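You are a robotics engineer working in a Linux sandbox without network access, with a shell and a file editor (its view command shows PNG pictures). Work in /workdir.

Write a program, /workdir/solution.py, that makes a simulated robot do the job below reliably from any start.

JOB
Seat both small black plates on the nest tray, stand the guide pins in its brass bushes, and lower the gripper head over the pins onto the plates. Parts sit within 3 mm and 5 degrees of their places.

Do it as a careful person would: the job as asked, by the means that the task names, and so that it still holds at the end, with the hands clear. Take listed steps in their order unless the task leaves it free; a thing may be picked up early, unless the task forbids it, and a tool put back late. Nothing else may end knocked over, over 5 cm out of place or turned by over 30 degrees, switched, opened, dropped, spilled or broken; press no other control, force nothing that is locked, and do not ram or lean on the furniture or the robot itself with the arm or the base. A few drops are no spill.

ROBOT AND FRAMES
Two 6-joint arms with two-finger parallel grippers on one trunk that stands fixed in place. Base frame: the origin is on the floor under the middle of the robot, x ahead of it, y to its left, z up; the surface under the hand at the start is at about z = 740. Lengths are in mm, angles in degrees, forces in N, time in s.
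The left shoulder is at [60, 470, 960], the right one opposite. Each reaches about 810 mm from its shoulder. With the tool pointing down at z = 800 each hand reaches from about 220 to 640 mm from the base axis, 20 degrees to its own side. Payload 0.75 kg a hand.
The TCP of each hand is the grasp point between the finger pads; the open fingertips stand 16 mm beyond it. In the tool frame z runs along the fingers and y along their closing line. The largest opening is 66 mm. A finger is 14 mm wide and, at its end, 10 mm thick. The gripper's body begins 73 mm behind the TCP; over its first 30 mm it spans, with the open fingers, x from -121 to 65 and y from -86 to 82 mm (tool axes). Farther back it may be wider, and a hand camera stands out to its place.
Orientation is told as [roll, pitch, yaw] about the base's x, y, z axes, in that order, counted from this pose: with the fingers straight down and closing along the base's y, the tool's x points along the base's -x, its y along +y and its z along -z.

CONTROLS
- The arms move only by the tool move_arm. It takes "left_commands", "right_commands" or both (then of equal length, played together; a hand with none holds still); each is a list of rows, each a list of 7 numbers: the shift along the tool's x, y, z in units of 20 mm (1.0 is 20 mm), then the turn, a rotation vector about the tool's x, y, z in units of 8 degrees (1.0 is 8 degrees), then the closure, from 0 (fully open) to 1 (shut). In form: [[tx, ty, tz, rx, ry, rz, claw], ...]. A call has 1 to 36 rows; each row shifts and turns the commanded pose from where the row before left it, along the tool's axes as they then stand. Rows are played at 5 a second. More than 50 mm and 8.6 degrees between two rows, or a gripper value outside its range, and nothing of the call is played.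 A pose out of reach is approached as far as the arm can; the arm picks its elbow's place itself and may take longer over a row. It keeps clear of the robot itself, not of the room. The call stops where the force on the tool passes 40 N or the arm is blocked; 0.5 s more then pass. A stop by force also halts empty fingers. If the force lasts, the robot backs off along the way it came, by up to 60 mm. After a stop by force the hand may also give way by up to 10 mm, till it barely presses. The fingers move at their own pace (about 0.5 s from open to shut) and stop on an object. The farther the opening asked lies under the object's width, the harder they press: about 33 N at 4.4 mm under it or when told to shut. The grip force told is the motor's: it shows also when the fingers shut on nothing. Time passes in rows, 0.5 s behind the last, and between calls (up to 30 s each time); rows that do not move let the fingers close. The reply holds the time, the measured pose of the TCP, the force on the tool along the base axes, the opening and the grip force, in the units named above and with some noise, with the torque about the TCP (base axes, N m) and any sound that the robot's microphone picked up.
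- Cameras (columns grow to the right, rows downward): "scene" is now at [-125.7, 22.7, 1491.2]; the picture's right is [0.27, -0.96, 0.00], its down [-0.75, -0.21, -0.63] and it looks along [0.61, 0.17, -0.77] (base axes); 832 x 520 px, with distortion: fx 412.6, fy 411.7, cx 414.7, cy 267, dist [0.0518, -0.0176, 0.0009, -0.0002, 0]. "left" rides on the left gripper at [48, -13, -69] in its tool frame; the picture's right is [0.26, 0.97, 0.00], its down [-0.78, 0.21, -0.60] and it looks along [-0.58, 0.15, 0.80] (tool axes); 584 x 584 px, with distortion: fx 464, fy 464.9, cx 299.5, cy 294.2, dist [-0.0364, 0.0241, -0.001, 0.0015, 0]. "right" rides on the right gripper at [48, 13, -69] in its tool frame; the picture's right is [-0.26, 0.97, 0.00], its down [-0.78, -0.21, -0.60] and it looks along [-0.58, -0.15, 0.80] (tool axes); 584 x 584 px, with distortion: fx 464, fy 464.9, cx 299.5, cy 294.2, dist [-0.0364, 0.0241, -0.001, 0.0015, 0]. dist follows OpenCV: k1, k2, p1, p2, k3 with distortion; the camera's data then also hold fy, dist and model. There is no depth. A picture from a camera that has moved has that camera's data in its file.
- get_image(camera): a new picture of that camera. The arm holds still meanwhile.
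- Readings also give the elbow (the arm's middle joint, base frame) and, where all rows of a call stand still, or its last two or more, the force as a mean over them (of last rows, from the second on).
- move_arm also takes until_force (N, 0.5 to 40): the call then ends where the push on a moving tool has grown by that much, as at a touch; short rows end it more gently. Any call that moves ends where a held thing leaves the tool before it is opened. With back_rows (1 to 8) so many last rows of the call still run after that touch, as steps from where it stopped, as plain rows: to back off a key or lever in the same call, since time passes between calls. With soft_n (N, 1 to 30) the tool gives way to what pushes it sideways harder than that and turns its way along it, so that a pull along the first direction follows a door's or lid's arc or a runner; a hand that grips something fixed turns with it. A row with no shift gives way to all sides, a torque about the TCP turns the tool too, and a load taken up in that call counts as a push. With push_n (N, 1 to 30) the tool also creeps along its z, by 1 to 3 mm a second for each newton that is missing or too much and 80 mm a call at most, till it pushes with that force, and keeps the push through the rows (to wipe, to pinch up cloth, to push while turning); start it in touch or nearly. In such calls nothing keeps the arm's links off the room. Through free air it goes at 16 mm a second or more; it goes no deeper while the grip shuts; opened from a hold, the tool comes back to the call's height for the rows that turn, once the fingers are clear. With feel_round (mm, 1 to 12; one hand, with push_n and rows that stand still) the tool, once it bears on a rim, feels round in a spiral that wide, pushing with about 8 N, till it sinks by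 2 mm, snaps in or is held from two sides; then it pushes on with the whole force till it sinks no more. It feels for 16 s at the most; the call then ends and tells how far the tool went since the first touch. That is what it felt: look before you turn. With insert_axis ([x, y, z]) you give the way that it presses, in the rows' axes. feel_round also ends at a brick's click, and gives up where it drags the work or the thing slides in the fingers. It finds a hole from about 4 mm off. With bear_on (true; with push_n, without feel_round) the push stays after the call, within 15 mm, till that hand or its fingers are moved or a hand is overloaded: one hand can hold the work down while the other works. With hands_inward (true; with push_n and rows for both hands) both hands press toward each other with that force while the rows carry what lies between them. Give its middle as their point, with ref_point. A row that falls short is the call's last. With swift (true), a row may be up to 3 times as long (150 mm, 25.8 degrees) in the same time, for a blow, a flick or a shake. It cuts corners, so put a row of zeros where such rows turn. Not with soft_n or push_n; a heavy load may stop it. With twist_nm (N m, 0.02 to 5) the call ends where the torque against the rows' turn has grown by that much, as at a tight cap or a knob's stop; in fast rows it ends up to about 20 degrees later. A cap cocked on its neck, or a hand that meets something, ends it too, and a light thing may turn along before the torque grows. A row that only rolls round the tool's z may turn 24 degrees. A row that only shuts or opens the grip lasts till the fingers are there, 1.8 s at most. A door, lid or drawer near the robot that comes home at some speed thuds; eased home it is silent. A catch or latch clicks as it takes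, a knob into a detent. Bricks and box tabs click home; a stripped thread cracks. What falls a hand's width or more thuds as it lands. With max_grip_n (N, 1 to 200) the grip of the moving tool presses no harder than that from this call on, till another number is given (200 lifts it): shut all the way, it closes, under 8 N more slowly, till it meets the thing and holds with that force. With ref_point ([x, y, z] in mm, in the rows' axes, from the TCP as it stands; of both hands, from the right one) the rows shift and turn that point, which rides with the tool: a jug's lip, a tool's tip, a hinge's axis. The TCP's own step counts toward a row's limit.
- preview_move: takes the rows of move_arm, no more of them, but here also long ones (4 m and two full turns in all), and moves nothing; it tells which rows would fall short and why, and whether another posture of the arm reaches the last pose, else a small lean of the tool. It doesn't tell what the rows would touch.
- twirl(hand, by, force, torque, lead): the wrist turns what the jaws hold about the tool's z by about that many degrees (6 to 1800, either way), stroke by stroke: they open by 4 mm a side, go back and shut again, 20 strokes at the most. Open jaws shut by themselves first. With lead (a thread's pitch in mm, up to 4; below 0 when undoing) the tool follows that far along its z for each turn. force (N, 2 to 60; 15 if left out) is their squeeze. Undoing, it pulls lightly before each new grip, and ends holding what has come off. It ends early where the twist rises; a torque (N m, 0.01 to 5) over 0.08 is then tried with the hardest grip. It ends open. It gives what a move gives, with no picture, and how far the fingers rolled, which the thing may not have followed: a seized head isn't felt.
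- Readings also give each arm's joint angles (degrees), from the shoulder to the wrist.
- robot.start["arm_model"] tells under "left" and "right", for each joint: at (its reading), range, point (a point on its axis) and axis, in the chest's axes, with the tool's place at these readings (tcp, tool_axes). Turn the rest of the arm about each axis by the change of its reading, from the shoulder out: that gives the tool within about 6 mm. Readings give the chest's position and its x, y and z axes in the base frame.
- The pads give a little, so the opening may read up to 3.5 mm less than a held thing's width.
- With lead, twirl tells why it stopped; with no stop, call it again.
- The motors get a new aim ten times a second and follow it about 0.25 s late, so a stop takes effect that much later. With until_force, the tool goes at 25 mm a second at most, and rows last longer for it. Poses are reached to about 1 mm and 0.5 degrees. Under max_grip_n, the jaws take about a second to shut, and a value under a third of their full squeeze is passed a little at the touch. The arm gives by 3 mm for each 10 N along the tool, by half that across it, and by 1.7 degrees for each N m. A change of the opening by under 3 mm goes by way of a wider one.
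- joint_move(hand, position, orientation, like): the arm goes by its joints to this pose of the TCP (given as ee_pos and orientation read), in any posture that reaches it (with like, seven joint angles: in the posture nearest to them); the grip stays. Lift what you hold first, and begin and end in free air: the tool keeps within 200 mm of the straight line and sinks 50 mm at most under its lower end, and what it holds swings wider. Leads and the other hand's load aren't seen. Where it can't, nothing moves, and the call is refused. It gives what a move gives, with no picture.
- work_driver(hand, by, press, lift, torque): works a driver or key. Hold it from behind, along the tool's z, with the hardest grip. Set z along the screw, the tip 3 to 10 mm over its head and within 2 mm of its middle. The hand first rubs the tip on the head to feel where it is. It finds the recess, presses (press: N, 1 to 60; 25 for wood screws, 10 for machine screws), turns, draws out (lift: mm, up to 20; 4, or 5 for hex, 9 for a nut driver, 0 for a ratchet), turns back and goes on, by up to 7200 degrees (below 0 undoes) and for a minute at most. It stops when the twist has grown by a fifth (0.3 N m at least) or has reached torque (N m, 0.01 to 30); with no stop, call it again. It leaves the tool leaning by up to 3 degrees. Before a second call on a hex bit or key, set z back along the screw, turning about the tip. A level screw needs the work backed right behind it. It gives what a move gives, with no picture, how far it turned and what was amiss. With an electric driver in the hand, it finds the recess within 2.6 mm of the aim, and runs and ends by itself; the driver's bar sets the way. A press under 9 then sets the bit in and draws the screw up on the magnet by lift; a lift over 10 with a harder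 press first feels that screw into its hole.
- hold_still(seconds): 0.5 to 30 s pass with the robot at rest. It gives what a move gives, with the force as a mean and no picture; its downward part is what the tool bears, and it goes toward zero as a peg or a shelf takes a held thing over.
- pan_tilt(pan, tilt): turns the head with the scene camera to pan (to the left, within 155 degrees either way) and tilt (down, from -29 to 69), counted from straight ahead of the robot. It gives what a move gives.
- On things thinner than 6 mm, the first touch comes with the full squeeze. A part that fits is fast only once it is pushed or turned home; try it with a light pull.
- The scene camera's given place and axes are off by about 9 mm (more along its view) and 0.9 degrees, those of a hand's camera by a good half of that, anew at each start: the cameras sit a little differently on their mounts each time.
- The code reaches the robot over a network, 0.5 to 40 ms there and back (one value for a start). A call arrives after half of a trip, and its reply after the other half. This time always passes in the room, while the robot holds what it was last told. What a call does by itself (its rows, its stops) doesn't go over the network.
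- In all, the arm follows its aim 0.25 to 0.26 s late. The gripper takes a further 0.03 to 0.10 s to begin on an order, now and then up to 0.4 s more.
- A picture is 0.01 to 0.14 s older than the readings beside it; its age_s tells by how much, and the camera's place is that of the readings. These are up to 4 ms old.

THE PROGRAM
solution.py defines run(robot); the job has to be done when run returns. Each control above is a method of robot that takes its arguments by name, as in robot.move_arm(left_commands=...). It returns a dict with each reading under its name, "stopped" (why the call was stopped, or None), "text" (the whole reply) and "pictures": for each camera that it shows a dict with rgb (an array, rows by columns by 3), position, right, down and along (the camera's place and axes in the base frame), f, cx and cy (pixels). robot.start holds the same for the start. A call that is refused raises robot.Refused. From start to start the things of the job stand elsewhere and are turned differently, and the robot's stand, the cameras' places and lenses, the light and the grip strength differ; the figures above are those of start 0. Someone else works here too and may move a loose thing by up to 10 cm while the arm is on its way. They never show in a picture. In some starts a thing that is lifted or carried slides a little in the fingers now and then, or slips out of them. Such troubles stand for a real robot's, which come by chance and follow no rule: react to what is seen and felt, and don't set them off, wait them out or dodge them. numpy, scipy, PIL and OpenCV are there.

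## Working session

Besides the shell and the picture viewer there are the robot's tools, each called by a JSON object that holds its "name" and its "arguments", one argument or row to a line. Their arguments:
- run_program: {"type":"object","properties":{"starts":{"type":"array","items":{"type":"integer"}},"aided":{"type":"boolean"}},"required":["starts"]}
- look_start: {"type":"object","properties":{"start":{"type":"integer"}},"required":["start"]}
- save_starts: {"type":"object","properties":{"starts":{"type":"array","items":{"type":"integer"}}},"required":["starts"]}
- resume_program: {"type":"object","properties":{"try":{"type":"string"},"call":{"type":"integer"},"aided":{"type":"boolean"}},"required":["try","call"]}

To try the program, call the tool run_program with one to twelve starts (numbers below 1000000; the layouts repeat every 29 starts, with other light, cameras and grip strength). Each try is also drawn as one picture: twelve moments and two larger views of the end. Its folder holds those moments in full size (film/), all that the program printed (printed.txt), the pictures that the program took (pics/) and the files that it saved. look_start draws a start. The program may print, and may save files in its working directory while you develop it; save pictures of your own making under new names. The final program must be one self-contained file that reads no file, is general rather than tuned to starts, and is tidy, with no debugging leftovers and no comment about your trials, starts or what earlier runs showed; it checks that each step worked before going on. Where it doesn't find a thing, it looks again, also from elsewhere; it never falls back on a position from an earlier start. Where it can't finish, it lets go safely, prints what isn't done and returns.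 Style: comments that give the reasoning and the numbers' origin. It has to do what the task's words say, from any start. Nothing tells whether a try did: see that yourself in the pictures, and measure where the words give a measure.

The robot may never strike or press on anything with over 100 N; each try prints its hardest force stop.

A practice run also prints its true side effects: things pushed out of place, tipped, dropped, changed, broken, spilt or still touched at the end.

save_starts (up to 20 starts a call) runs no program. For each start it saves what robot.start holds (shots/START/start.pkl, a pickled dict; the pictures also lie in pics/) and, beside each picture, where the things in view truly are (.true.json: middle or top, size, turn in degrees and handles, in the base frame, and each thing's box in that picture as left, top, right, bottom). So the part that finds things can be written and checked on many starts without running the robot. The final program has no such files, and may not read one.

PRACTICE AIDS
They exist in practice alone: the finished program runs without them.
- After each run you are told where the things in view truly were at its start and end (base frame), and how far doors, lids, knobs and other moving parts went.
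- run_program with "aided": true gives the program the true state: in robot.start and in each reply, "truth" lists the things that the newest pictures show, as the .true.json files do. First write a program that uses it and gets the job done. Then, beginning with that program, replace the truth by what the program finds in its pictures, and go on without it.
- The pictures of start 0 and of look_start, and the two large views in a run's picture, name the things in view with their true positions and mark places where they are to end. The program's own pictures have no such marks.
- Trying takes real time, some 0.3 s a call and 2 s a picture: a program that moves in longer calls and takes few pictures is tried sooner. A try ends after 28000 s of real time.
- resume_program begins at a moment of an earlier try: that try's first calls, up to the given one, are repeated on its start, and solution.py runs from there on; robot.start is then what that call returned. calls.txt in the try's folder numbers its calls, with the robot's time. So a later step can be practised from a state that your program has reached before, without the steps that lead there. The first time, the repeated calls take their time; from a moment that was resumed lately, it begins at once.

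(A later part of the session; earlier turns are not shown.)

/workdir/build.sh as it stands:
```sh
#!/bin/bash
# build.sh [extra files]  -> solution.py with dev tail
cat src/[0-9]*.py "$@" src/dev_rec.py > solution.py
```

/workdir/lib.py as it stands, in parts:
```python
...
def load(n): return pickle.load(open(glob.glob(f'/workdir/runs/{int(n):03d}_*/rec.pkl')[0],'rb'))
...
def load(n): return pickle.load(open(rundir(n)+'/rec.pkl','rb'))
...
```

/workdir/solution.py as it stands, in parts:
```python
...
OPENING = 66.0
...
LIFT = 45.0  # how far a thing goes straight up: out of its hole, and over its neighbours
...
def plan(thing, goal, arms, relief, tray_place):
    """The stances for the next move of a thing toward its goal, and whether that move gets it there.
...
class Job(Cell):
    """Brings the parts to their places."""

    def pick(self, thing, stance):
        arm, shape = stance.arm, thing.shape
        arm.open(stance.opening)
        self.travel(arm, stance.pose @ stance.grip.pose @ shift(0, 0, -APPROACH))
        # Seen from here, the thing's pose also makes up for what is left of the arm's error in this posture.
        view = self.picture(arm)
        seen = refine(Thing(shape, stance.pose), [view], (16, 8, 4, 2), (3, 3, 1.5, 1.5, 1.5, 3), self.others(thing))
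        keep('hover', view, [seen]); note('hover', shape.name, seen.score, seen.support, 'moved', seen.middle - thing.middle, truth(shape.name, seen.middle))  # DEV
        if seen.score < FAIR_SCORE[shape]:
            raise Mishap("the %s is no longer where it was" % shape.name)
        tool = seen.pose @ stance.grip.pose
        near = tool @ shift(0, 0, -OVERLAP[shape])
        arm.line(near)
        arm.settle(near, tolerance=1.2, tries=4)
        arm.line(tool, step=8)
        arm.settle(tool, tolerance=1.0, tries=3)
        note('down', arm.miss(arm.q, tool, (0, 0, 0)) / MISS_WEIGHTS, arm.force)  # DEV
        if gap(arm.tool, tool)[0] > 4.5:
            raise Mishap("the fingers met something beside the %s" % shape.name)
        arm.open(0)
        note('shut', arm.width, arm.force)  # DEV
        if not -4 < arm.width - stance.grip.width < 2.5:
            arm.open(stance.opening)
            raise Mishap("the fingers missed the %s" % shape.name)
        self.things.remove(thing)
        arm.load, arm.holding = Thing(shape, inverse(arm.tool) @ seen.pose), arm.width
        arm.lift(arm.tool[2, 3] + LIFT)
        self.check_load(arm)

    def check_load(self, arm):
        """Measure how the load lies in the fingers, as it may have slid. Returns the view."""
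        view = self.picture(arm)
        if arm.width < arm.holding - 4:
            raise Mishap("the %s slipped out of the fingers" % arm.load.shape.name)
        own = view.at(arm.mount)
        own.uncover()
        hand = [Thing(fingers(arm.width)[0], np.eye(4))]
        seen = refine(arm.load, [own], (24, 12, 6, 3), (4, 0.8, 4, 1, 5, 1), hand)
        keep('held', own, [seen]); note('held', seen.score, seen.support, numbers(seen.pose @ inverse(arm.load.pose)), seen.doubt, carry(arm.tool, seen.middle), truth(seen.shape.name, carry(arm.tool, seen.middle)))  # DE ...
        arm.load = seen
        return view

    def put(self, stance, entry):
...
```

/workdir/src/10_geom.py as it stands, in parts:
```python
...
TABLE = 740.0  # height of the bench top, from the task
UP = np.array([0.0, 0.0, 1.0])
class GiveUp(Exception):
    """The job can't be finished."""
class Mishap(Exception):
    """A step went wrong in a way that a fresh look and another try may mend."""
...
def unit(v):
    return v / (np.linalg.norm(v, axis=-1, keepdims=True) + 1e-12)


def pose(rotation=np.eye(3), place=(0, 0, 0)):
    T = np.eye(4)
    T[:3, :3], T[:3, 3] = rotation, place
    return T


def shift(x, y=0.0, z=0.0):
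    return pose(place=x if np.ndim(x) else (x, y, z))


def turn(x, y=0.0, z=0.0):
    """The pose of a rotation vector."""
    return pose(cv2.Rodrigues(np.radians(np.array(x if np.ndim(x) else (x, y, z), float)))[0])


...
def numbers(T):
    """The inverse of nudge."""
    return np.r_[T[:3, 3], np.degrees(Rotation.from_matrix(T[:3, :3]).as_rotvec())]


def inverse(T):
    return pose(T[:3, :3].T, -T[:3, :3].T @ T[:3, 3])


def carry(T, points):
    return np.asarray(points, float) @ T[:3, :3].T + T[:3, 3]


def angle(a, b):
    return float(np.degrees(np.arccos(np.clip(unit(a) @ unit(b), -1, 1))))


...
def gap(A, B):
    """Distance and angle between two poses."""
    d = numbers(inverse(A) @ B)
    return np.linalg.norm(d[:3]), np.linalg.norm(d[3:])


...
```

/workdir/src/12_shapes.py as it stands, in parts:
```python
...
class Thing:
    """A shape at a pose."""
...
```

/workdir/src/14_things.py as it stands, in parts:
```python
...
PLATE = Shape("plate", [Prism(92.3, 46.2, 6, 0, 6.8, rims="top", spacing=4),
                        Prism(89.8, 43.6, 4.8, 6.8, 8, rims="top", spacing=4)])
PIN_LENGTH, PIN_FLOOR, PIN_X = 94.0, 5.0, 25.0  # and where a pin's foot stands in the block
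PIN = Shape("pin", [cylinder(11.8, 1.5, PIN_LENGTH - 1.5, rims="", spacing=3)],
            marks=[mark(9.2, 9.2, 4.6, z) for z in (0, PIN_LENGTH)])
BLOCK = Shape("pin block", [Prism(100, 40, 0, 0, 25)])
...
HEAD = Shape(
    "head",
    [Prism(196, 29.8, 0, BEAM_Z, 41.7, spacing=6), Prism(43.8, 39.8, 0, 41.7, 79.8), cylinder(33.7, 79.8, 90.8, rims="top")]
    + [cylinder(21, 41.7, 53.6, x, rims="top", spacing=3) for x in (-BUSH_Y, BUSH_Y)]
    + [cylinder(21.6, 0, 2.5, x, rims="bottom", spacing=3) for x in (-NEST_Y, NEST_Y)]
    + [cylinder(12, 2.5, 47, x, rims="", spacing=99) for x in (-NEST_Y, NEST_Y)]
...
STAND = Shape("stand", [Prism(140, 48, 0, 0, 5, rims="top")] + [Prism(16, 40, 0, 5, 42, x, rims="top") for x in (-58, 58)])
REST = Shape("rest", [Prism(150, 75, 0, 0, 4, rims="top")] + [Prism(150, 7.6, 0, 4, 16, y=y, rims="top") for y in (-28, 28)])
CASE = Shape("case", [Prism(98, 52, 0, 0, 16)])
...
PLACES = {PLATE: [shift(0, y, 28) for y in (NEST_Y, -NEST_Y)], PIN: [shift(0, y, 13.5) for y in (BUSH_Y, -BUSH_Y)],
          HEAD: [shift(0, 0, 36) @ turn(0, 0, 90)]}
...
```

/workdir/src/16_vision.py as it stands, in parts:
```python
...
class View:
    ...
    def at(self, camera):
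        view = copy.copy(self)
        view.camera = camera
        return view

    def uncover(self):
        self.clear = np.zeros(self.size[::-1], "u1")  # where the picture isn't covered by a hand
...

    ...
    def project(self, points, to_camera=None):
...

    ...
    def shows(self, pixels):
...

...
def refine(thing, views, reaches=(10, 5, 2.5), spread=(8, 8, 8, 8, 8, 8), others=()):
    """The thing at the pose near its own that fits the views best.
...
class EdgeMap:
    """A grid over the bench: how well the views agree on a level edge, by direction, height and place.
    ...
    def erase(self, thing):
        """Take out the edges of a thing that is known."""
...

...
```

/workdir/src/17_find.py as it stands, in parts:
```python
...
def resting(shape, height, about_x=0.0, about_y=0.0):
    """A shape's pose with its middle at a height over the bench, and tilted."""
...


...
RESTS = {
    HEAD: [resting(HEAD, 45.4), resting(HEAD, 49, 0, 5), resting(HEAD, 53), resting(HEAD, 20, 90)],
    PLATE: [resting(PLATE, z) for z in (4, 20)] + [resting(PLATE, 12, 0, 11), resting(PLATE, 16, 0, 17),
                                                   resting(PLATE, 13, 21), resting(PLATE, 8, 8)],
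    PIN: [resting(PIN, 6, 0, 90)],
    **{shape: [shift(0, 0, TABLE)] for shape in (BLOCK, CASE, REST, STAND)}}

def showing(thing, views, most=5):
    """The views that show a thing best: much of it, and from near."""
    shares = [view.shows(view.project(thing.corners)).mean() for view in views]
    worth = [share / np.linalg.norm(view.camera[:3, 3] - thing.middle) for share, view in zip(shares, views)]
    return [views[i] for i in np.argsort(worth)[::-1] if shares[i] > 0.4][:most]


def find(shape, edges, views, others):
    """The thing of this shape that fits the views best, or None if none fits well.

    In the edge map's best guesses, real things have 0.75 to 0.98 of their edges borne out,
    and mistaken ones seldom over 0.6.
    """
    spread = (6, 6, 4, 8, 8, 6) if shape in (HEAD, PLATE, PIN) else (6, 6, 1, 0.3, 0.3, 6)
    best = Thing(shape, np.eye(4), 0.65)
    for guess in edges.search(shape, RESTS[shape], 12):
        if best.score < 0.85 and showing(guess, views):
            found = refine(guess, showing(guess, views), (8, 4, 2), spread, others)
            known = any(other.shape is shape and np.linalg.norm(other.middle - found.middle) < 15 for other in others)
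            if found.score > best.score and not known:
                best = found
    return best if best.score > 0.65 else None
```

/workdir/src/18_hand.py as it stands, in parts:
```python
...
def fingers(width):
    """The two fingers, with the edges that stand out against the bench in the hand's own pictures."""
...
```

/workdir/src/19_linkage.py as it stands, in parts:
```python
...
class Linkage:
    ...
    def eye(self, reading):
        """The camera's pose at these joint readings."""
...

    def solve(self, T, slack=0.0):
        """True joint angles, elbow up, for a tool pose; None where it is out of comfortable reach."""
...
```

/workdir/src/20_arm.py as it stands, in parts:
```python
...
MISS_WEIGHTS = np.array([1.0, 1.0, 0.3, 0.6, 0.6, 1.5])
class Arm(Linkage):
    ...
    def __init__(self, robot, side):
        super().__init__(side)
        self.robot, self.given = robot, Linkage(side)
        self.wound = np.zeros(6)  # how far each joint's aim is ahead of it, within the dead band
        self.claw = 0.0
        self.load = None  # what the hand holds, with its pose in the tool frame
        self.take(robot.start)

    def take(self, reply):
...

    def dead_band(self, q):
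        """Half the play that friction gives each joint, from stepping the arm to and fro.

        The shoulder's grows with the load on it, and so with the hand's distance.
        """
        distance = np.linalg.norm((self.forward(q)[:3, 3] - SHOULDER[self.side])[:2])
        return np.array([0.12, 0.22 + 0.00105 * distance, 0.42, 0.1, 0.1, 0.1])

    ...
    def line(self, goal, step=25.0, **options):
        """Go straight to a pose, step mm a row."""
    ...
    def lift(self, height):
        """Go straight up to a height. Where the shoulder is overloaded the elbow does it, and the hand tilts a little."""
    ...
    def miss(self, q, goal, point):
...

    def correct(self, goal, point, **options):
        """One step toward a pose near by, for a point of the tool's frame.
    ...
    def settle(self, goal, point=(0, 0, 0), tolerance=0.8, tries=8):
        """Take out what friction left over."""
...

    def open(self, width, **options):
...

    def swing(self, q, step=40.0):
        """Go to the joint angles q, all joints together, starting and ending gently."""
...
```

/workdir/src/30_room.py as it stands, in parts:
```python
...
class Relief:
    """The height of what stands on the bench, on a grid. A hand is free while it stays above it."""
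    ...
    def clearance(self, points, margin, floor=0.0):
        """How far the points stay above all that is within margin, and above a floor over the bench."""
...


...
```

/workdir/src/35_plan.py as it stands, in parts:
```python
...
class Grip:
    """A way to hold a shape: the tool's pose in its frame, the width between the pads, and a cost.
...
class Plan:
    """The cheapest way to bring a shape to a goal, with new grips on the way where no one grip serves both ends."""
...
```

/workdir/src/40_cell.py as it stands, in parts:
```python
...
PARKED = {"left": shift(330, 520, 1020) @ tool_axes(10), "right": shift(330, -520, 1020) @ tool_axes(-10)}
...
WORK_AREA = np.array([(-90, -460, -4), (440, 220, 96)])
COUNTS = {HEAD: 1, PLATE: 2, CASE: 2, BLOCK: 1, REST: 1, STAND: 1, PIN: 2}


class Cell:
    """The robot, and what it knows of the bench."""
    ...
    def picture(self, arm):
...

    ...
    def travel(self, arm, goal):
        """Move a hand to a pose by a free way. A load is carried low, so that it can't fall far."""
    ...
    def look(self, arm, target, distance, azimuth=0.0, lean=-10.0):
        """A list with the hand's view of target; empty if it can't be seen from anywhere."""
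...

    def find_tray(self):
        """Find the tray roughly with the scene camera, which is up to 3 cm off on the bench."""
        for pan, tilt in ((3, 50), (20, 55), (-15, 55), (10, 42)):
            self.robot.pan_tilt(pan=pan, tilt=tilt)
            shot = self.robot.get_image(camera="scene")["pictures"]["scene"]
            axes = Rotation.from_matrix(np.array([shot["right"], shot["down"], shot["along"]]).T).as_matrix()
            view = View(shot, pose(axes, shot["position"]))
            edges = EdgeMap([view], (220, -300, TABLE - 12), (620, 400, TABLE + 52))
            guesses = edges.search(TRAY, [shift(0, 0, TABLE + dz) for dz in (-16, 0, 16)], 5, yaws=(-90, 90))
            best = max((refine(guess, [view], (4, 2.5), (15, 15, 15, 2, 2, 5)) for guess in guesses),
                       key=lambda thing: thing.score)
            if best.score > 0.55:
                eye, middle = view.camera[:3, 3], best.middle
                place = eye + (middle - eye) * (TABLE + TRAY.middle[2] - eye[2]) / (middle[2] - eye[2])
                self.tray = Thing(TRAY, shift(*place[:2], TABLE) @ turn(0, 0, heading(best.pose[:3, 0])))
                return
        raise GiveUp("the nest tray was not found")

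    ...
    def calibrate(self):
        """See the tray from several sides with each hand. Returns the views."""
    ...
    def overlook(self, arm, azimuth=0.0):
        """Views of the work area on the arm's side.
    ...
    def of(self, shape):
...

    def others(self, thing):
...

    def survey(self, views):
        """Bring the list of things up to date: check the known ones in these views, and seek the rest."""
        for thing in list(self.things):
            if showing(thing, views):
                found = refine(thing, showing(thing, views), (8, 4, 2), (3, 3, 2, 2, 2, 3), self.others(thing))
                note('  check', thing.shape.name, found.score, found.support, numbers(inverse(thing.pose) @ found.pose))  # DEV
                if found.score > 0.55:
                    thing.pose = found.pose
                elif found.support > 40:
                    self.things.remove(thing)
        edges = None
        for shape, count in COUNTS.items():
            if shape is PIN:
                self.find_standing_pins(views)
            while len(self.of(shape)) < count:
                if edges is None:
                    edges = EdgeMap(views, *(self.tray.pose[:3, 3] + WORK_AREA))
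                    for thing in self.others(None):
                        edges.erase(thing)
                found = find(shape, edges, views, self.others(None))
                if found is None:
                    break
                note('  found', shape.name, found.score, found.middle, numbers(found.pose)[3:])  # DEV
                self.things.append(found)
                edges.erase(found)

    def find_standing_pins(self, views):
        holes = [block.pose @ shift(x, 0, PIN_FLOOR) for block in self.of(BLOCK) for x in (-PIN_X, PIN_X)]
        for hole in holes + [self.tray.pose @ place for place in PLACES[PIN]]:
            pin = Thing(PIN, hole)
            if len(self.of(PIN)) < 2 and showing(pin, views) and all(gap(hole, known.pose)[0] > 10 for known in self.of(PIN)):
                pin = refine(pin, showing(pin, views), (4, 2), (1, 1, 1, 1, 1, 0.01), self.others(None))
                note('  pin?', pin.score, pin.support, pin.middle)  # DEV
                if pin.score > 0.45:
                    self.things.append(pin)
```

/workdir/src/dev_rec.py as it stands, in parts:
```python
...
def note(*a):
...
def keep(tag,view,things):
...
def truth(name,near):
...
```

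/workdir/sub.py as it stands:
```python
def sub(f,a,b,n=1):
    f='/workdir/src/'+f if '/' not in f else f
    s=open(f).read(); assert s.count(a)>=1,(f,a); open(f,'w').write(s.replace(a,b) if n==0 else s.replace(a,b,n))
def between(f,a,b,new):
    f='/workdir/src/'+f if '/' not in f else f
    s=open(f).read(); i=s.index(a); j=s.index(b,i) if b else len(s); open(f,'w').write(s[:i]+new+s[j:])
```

```bash
cd /workdir && python3 - <<'E'
from sub import *
# finding: unusual rests
between('17_find.py','def showing','def find','''# And after a fall: anyhow on the tray or on other things.
ODD_RESTS = {
    HEAD: [resting(HEAD, z, *tilt) for z in (24, 32, 40, 50, 58) for tilt in ((90, 0), (70, 0), (110, 0), (90, 10), (90, -10))]
    + [resting(HEAD, z, *tilt) for z in (52, 60, 68, 76, 82) for tilt in ((0, 0), (0, 12), (20, 0))],
    PLATE: [resting(PLATE, z, *tilt) for z in range(12, 45, 4) for tilt in ((0, 0), (0, 10), (0, 22), (15, 0), (35, 0))],
    PIN: [resting(PIN, z, 0, 90 + tilt) for z in range(10, 45, 4) for tilt in (0, 10, 20, 30)]}


def showing(thing, views, most=5):
    """The views that show a thing best: much of it, and from near."""
    shares = [view.shows(view.project(thing.corners)).mean() for view in views]
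    worth = [share / np.linalg.norm(view.camera[:3, 3] - thing.middle) for share, view in zip(shares, views)]
    return [views[i] for i in np.argsort(worth)[::-1] if shares[i] > 0.4][:most]


''')
sub('17_find.py','}}\n\n\n# And after','}}\n# And after')
sub('17_find.py','def find(shape, edges, views, others):','def find(shape, rests, edges, views, others):')
sub('17_find.py','edges.search(shape, RESTS[shape], 12)','edges.search(shape, rests, 12)')
between('40_cell.py','    def survey(self',None,'''    def survey(self, views):
        """Bring the list of things up to date: check the known ones in these views, and seek the rest."""
        for thing in list(self.things):
            if showing(thing, views):
                found = refine(thing, showing(thing, views), (8, 4, 2), (3, 3, 2, 2, 2, 3), self.others(thing))
                note('  check', thing.shape.name, found.score, found.support, numbers(inverse(thing.pose) @ found.pose))  # DEV
                if found.score < FAIR_SCORE[thing.shape] - 0.1 and found.support > 40:
                    self.things.remove(thing)
                elif found.support > 40 and np.linalg.norm(found.corners - thing.corners, axis=1).max() > 3:
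                    thing.pose = found.pose
        edges = EdgeMap(views, *(self.tray.pose[:3, 3] + WORK_AREA))
        for thing in self.others(None):
            edges.erase(thing)
        for rests in (RESTS, ODD_RESTS):
            for shape in [shape for shape in COUNTS if shape in rests]:
                while len(self.of(shape)) < COUNTS[shape]:
                    found = self.find_at_home(shape, views) or find(shape, rests[shape], edges, views, self.others(None))
                    if found is None:
                        break
                    note('  found', shape.name, found.score, found.middle, numbers(found.pose)[3:], truth(shape.name, found.middle))  # DEV
                    self.things.append(found)
                    edges.erase(found)

    def find_at_home(self, shape, views):
        """A part not yet known that is in its place on the tray, or a pin in the block; else None."""
        homes = [self.tray.pose @ place for place in PLACES.get(shape, ())]
        homes += [block.pose @ shift(x, 0, PIN_FLOOR) for block in self.of(BLOCK) for x in (-PIN_X, PIN_X) if shape is PIN]
        for home in homes:
            part = Thing(shape, home)
            if showing(part, views) and all(np.linalg.norm(part.middle - known.middle) > 15 for known in self.of(shape)):
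                part = refine(part, showing(part, views), (4, 2), (1, 1, 1, 1, 1, 1), self.others(None))
                note('  home?', shape.name, part.score, part.support, part.middle)  # DEV
                if part.score > FAIR_SCORE[shape]:
                    return part
        return None

    def missing(self):
        return [shape.name for shape in PLACES if len(self.of(shape)) < COUNTS[shape]]

    def search(self, views):
        """Survey these views, and as long as a part is missing look the whole bench over from new sides."""
        self.survey(views)
        for azimuth in (0, 60, -60):
            if self.missing():
                for arm in self.arms.values():
                    views = views + self.look(arm, self.tray.middle, 380, azimuth) + self.overlook(arm, azimuth + 15)
                self.survey(views)

    def look_round(self, arm, spot):
        """Find out anew what lies round a spot on the bench."""
        spot = (*spot[:2], TABLE + 20)
        self.search([view for azimuth, lean in ((-35, -15), (35, -15), (150, -30))
                     for view in self.look(arm, spot, 340, azimuth, lean)])
''')
sub('40_cell.py','''COUNTS = {HEAD: 1, PLATE: 2, CASE: 2, BLOCK: 1, REST: 1, STAND: 1, PIN: 2}
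''','''COUNTS = {HEAD: 1, PLATE: 2, CASE: 2, BLOCK: 1, REST: 1, STAND: 1, PIN: 2}
# The share of its edges that a thing shows at least where it truly is. A pin mirrors what is round it.
FAIR_SCORE = {PLATE: 0.7, PIN: 0.45, HEAD: 0.62, **{shape: 0.65 for shape in (CASE, BLOCK, REST, STAND)}}
''')
sub('20_arm.py','''        self.load = None  # what the hand holds, with its pose in the tool frame
''','''        self.load = None  # what the hand holds, with its pose in the tool frame
        self.holding = 0.0  # the opening when it was gripped
''')
E
cat > src/50_job.py <<'E'


# ---------------------------------------------------------------- picking up and putting down

# How far over its place a part is lined up: just clear of the boss, the bush or the pins' tops.
ENTRY = {PLATE: 7.0, PIN: 25.0, HEAD: 42.0}
# How much higher it arrives, since it may have slid down in the fingers on the way.
SPARE = {PLATE: 12.0, PIN: 25.0, HEAD: 22.0}
# How far it may be from its place when it is let go, and how far afterwards: sideways, in height and in tilt.
# A plate that isn't over its boss rides 1 mm high or more; a pin or the head that has entered slides on by itself.
ENTERED = {PLATE: (1.3, 0.7), PIN: (3.5, 8.0), HEAD: (4.0, 8.0)}
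SEATED = {PLATE: (1.6, 1.2, 1.2), PIN: (2.8, 5.0, 3.5), HEAD: (2.8, 2.5, 2.0)}
# Where a part that doesn't go in is offered next, in mm from where it should.
TRIES = [(0, 0), (0, 0), (1, 0), (-1, 0), (0, 1), (0, -1)]
TOUCH = 10.0  # N: over what friction puts into the force reading during a short move
MOST_STEPS = 80  # the job takes ten without troubles


def sits(thing, goal):
    """Whether a part is in the place goal, whichever way round."""
    sideways, height, tilt = SEATED[thing.shape]
    off = thing.middle - carry(goal, thing.shape.middle)
    axis = 2 if thing.shape is PIN else 0
    return (np.linalg.norm(off[:2]) < sideways and abs(off[2]) < height and abs(thing.pose[2, 2]) > np.cos(np.radians(tilt))
            and abs(thing.pose[:3, axis] @ goal[:3, axis]) > np.cos(np.radians(4)))


def squared(T):
    """A thing's pose in the tool frame, turned about the TCP till it lies flat against the pads."""
    across = max([*T[:3, :3].T, *-T[:3, :3].T], key=lambda axis: axis[1])
    return turn(unit(np.cross(across, (0, 1, 0))) * angle(across, np.array([0, 1, 0]))) @ T


class Job(Cell):
    """Brings the parts to their places."""

    def __init__(self, robot):
        super().__init__(robot)
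        self.busy, self.plan = self.arms["left"], None

    def goals(self, shape):
        return [self.tray.pose @ place for place in PLACES[shape]]

    def placed(self, thing):
        return any(sits(thing, goal) for goal in self.goals(thing.shape))

    def vacant(self, shape):
        return [goal for goal in self.goals(shape) if not any(sits(thing, goal) for thing in self.of(shape))]

    def in_the_way(self, thing, T):
        """A part that would lie on the thing, or in it, at the pose T; else None."""
        for other in [other for shape in PLACES for other in self.of(shape) if other is not thing]:
            near = np.linalg.norm(other.middle - carry(T, thing.shape.middle)) < 200
            if near and (other.shape is HEAD or not self.placed(other)):
                if Relief([other]).clearance(carry(T, thing.shape.cloud), 2) < -3 or (
                        self.placed(other) and np.allclose(T[:2, 3], self.tray.pose[:2, 3], atol=100)):
                    return other
        return None

    def choose(self, shape):
        """The next thing to take for this step of the job, and the stance for it. Sets the plan."""
        loose, goals = [thing for thing in self.of(shape) if not self.placed(thing)], self.vacant(shape)
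        if not loose:
            raise GiveUp("a %s can't be found" % shape.name)
        plans = {(thing, i): Plan(shape, goal, self.arms.values(), self.others(thing), self.tray)
                 for thing in loose for i, goal in enumerate(goals)}
        blocked = {(thing, i): self.in_the_way(thing, thing.pose) or self.in_the_way(thing, goals[i]) for thing, i in plans}
        costs = {move: min(plan.pick(move[0].pose, regrip=False)[0], 3 * REGRIP) for move, plan in plans.items()}

        def urgency(move):
            """Pair things and places for the least cost in all. The harder goes first, while the tray is free to regrip on."""
            rest = sum(cost for other, cost in costs.items() if other[0] is not move[0] and other[1] != move[1])
            return round(costs[move] + rest, 3), -costs[move]

        for thing, i in sorted([move for move in plans if not blocked[move]], key=urgency):
            self.plan = plans[thing, i]
            cost, pick = self.plan.pick(thing.pose)
            note('PLAN', shape.name, i, cost, pick and (pick.arm.side, round(pick.grip.width), round(angle((pick.pose @ pick.grip.pose)[:3, 2], -UP)), pick.opening))  # DEV
            if pick:
                return thing, pick
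        for thing in filter(None, blocked.values()):
            self.plan = Plan(thing.shape, self.goals(thing.shape)[0], self.arms.values(), self.others(thing), self.tray)
            self.plan.direct = False
            pick = self.plan.pick(thing.pose)[1]
            note('CLEAR', thing.shape.name, bool(pick))  # DEV
            if pick:
                return thing, pick
        raise GiveUp("no hand can bring the %s to its place" % shape.name)

    def pick(self, thing, stance):
        """Take a thing up, unless it turns out to lie otherwise than the stance was made for."""
        arm, grip, shape = stance.arm, stance.grip, thing.shape
        self.busy = arm
        arm.open(stance.opening)
        self.travel(arm, stance.pose @ grip.pose @ shift(0, 0, -grip.approach))
        # Seen from here, the thing's pose also makes up for what is left of the arm's error in this posture.
        view = self.picture(arm)
        seen = refine(Thing(shape, stance.pose), [view], (16, 8, 4, 2), (3, 3, 1.5, 1.5, 1.5, 3), self.others(thing))
        keep('hover', view, [seen]); note('hover', shape.name, seen.score, seen.support, 'moved', seen.middle - thing.middle, truth(shape.name, seen.middle))  # DEV
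        if seen.score < FAIR_SCORE[shape]:
            raise Mishap("the %s is no longer where it was" % shape.name)
        tool = seen.pose @ grip.pose
        if gap(tool, stance.pose @ grip.pose)[0] > 6:
            thing.pose = seen.pose
            return
        near = tool @ shift(0, 0, -grip.overlap)
        arm.line(near)
        arm.settle(near, tolerance=1.2, tries=4)
        free = arm.line(tool, step=5, until_force=TOUCH)
        if free and (arm.tool[2, 3] > tool[2, 3] + 1 or np.linalg.norm(arm.miss(arm.q, tool, (0, 0, 0))) > 1.5):
            arm.correct(tool, (0, 0, 0), until_force=TOUCH)
        note('down', arm.miss(arm.q, tool, (0, 0, 0)) / MISS_WEIGHTS, arm.force)  # DEV
        if gap(arm.tool, tool)[0] < 5:
            arm.open(0)
        note('shut', arm.width, arm.force)  # DEV
        if not grip.width - (12 if grip.rough else 4) < arm.width < grip.width + 2.5 or arm.width < 5:
            arm.open(stance.opening)
            arm.line(tool @ shift(0, 0, -grip.approach), step=10)
            raise Mishap("the fingers didn't get hold of the %s" % shape.name)
        self.things.remove(thing)
        arm.load, arm.holding = Thing(shape, inverse(arm.tool) @ seen.pose), arm.width
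        arm.load.pose[1, 3] -= (arm.load.pose @ grip.pose)[1, 3]  # the pads have brought it to their middle
        arm.lift(arm.tool[2, 3] + LIFT)

    def check_load(self, arm):
        """Measure how the load lies in the fingers, as it may have slid. Returns the view."""
        view = self.picture(arm)
        if arm.lost():
            raise Mishap("the %s slipped out of the fingers" % arm.load.shape.name)
        own = view.at(arm.mount)
        own.uncover()
        hand, shape = [Thing(fingers(arm.width)[0], np.eye(4))], arm.load.shape

        def fitted(T):
            return refine(Thing(shape, T), [own], (24, 12, 6, 3), (4, 0.8, 4, 1.5, 5, 1.5), hand)

        seen = fitted(arm.load.pose)
        first = seen.score  # DEV
        if seen.score < max(arm.load.score - 0.06, FAIR_SCORE[shape] + 0.15):
            down = unit(arm.tool[2, :3] * (-1, 0, -1))
            guesses = [shift(slide * down) @ shift(0, 0, 8) @ turn(0, tilt, 0) @ shift(0, 0, -8) @ T
                       for T in (arm.load.pose, squared(arm.load.pose)) for tilt in (0, 10, -10, 22, -22, 36, -36)
                       for slide in ((0, 6) if shape is PLATE else (0, 8, 16, 26, 38))]
            best = max(map(fitted, guesses), key=lambda thing: thing.score)
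            seen = best if best.score > seen.score + 0.04 else seen
        keep('held', own, [seen]); note('held', first, seen.score, seen.support, 'w', arm.width, numbers(seen.pose @ inverse(arm.load.pose)), carry(arm.tool, seen.middle), truth(seen.shape.name, carry(arm.tool, seen.middle)))  # DEV
        arm.load = seen
        return view

    def deliver(self, arm):
        """Carry the load to its goal or to a spot for a new grip, as it now lies in the fingers."""
        self.check_load(arm)
        shape = arm.load.shape
        rough = arm.load.score < FAIR_SCORE[shape] or shape is not PIN and gap(arm.load.pose, squared(arm.load.pose))[1] > 5
        stance = self.plan.put((arm, Grip(shape, inverse(arm.load.pose), arm.width + 2, rough=rough)))
        if stance is None:
            raise Mishap("the %s can't be put down as it is held" % shape.name)
        note('PUT', stance.final, stance.cost, stance.opening, carry(stance.pose, shape.middle) - self.tray.pose[:3, 3])  # DEV
        entry = ENTRY[shape] if stance.final else 8.0
        above = shift((entry + SPARE[shape]) * UP) @ stance.pose @ stance.grip.pose
        self.travel(arm, above)
        for offset in TRIES:
            view = self.check_load(arm)
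            if max(gap(arm.load.pose @ stance.grip.pose, np.eye(4))) > 5:
                return
            goal = self.tray_error(view, [Thing(shape, arm.tool @ arm.load.pose)]) @ stance.pose
            off = self.lower(arm, shift(*offset, 0) @ goal, entry) + (*offset, 0)
            sideways, height = ENTERED[shape] if stance.final else (np.inf, 5.0)
            if np.linalg.norm(off[:2]) < sideways + np.linalg.norm(offset) / 2 and off[2] < height:
                return self.release(arm, stance)
            arm.lift(above[2, 3])
        self.plan.direct = False
        raise Mishap("the %s doesn't go in" % shape.name)

    def tray_error(self, view, also=()):
        """What turns a true pose near the tray into the one at which this view has it."""
        tray = refine(self.tray, [view], (12, 6, 3, 2), (1.5, 1.5, 1.5, 0.3, 0.3, 0.3), self.things + list(also))
        keep('tray', view, [tray, *also]); note('tray', tray.score, tray.support, numbers(inverse(self.tray.pose) @ tray.pose))  # DEV
        return tray.pose @ inverse(self.tray.pose) if tray.score > 0.6 and tray.support > 50 else np.eye(4)

    def lower(self, arm, goal, entry):
        """Line the load up over a pose and let it down till it touches. Returns how far off it then is."""
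        point = arm.load.pose[:3, 3] if arm.load.shape is not PIN else min(
            carry(arm.load.pose, [(0, 0, 0), (0, 0, PIN_LENGTH)]), key=lambda end: carry(arm.tool, end)[2])
        tool = goal @ inverse(arm.load.pose)
        arm.line(shift(entry * UP) @ tool, step=10)
        arm.settle(shift(entry * UP) @ tool, point)
        note('near', arm.miss(arm.q, tool, point) / MISS_WEIGHTS, arm.force)  # DEV
        left = entry
        for _ in range(3):
            arm.line(shift(-3 * UP) @ tool, step=4, until_force=TOUCH)
            off = carry(arm.tool, point) - carry(tool, point)
            note('down', arm.miss(arm.q, tool, point) / MISS_WEIGHTS, arm.force)  # DEV
            if off[2] < 0.5 or left - off[2] < 1 or arm.lost():
                break
            left = off[2]
        return off

    def release(self, arm, stance):
        """Let go, back away, and see where the thing has come to rest."""
        shape = arm.load.shape
        arm.open(stance.opening)
        arm.load = None
        self.things.append(Thing(shape, stance.pose))
        arm.line(arm.tool @ shift(0, 0, -stance.grip.approach), step=10)
        view = self.picture(arm)
        thing, view = self.things[-1], view.at(inverse(self.tray_error(view)) @ view.camera)
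        seen = refine(thing, [view], (16, 8, 4, 2), (2, 2, 3, 1.5, 1.5, 3), self.others(thing))
        keep('after', view, [seen]); note('after', seen.score, seen.support, seen.middle - thing.middle, 'tilt', angle(seen.pose[:3, 2], stance.pose[:3, 2]), sits(seen, stance.pose), truth(shape.name, seen.middle))  # DEV
        if not (stance.final and sits(seen, stance.pose)):
            thing.pose = seen.pose
        if seen.score < FAIR_SCORE[shape]:
            raise Mishap("the %s isn't where it was put" % shape.name)

    def recover(self):
        arm = self.busy
        arm.rest()
        if arm.lost():
            arm.load = None
        if arm.load:
            arm.lift(arm.tool[2, 3] + 20)
        else:
            spot = arm.tool[:3, 3]
            arm.lift(spot[2] + 20)
            arm.open(OPENING)
            self.look_round(arm, spot)

    def undone(self):
        return [shape for shape in PLACES if self.vacant(shape)]

    def work(self):
        """Do the steps in their order, each time the first that isn't done, till a last look finds all in place."""
        trouble = False
        for _ in range(MOST_STEPS):
            try:
                if trouble:
                    self.recover()
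                    trouble = False
                if self.busy.load:
                    self.deliver(self.busy)
                elif self.undone():
                    self.pick(*self.choose(self.undone()[0]))
                else:
                    self.busy.open(OPENING)
                    self.look_round(self.busy, self.tray.middle)
                    if not self.undone():
                        return
            except (Mishap, self.robot.Refused) as mishap:
                print("Trouble: %s." % mishap)
                note('MISHAP', str(mishap))  # DEV
                trouble = True
        raise GiveUp("too much has gone wrong")

    def clear_away(self):
        """Set down what is still held, and take the hands out of the way."""
        arm = self.busy
        if arm.load:
            height = Relief(self.others(None)).clearance(carry(arm.tool, arm.load.cloud), 0)
            arm.line(shift(-(height + 5) * UP) @ arm.tool, step=4, until_force=TOUCH)
            arm.open(min(arm.width + 12, OPENING))
            arm.load = None
            arm.line(arm.tool @ shift(0, 0, -60), step=10)
        for arm in self.arms.values():
            self.travel(arm, PARKED[arm.side])


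def run(robot):
    job = Job(robot)
    try:
        for arm in job.arms.values():
            arm.swing(arm.solve(PARKED[arm.side]))
        job.find_tray()
        job.search(job.calibrate())
        job.work()
        print("The plates are seated, the pins stand in the bushes, and the head rests on the plates.")
    except (GiveUp, Mishap, robot.Refused) as reason:
        undone = job.undone() if job.tray else PLACES
        print("Stopped because %s. Not in place: %s." % (reason, ", ".join(shape.name for shape in undone)))
    try:
        if job.tray:
            job.clear_away()
    except (Mishap, robot.Refused) as reason:
        print("The hands aren't parked: %s." % reason)
E
python3 - <<'E'
from sub import *
sub('20_arm.py','''    def dead_band(self''','''    def lost(self):
        """Whether the fingers have shut on the place of what they held."""
        return self.load is not None and self.width < min(self.holding - 4, 6)

    def dead_band(self''')
E
./build.sh && python3 -c "import solution"
```

```text
(no output)
```

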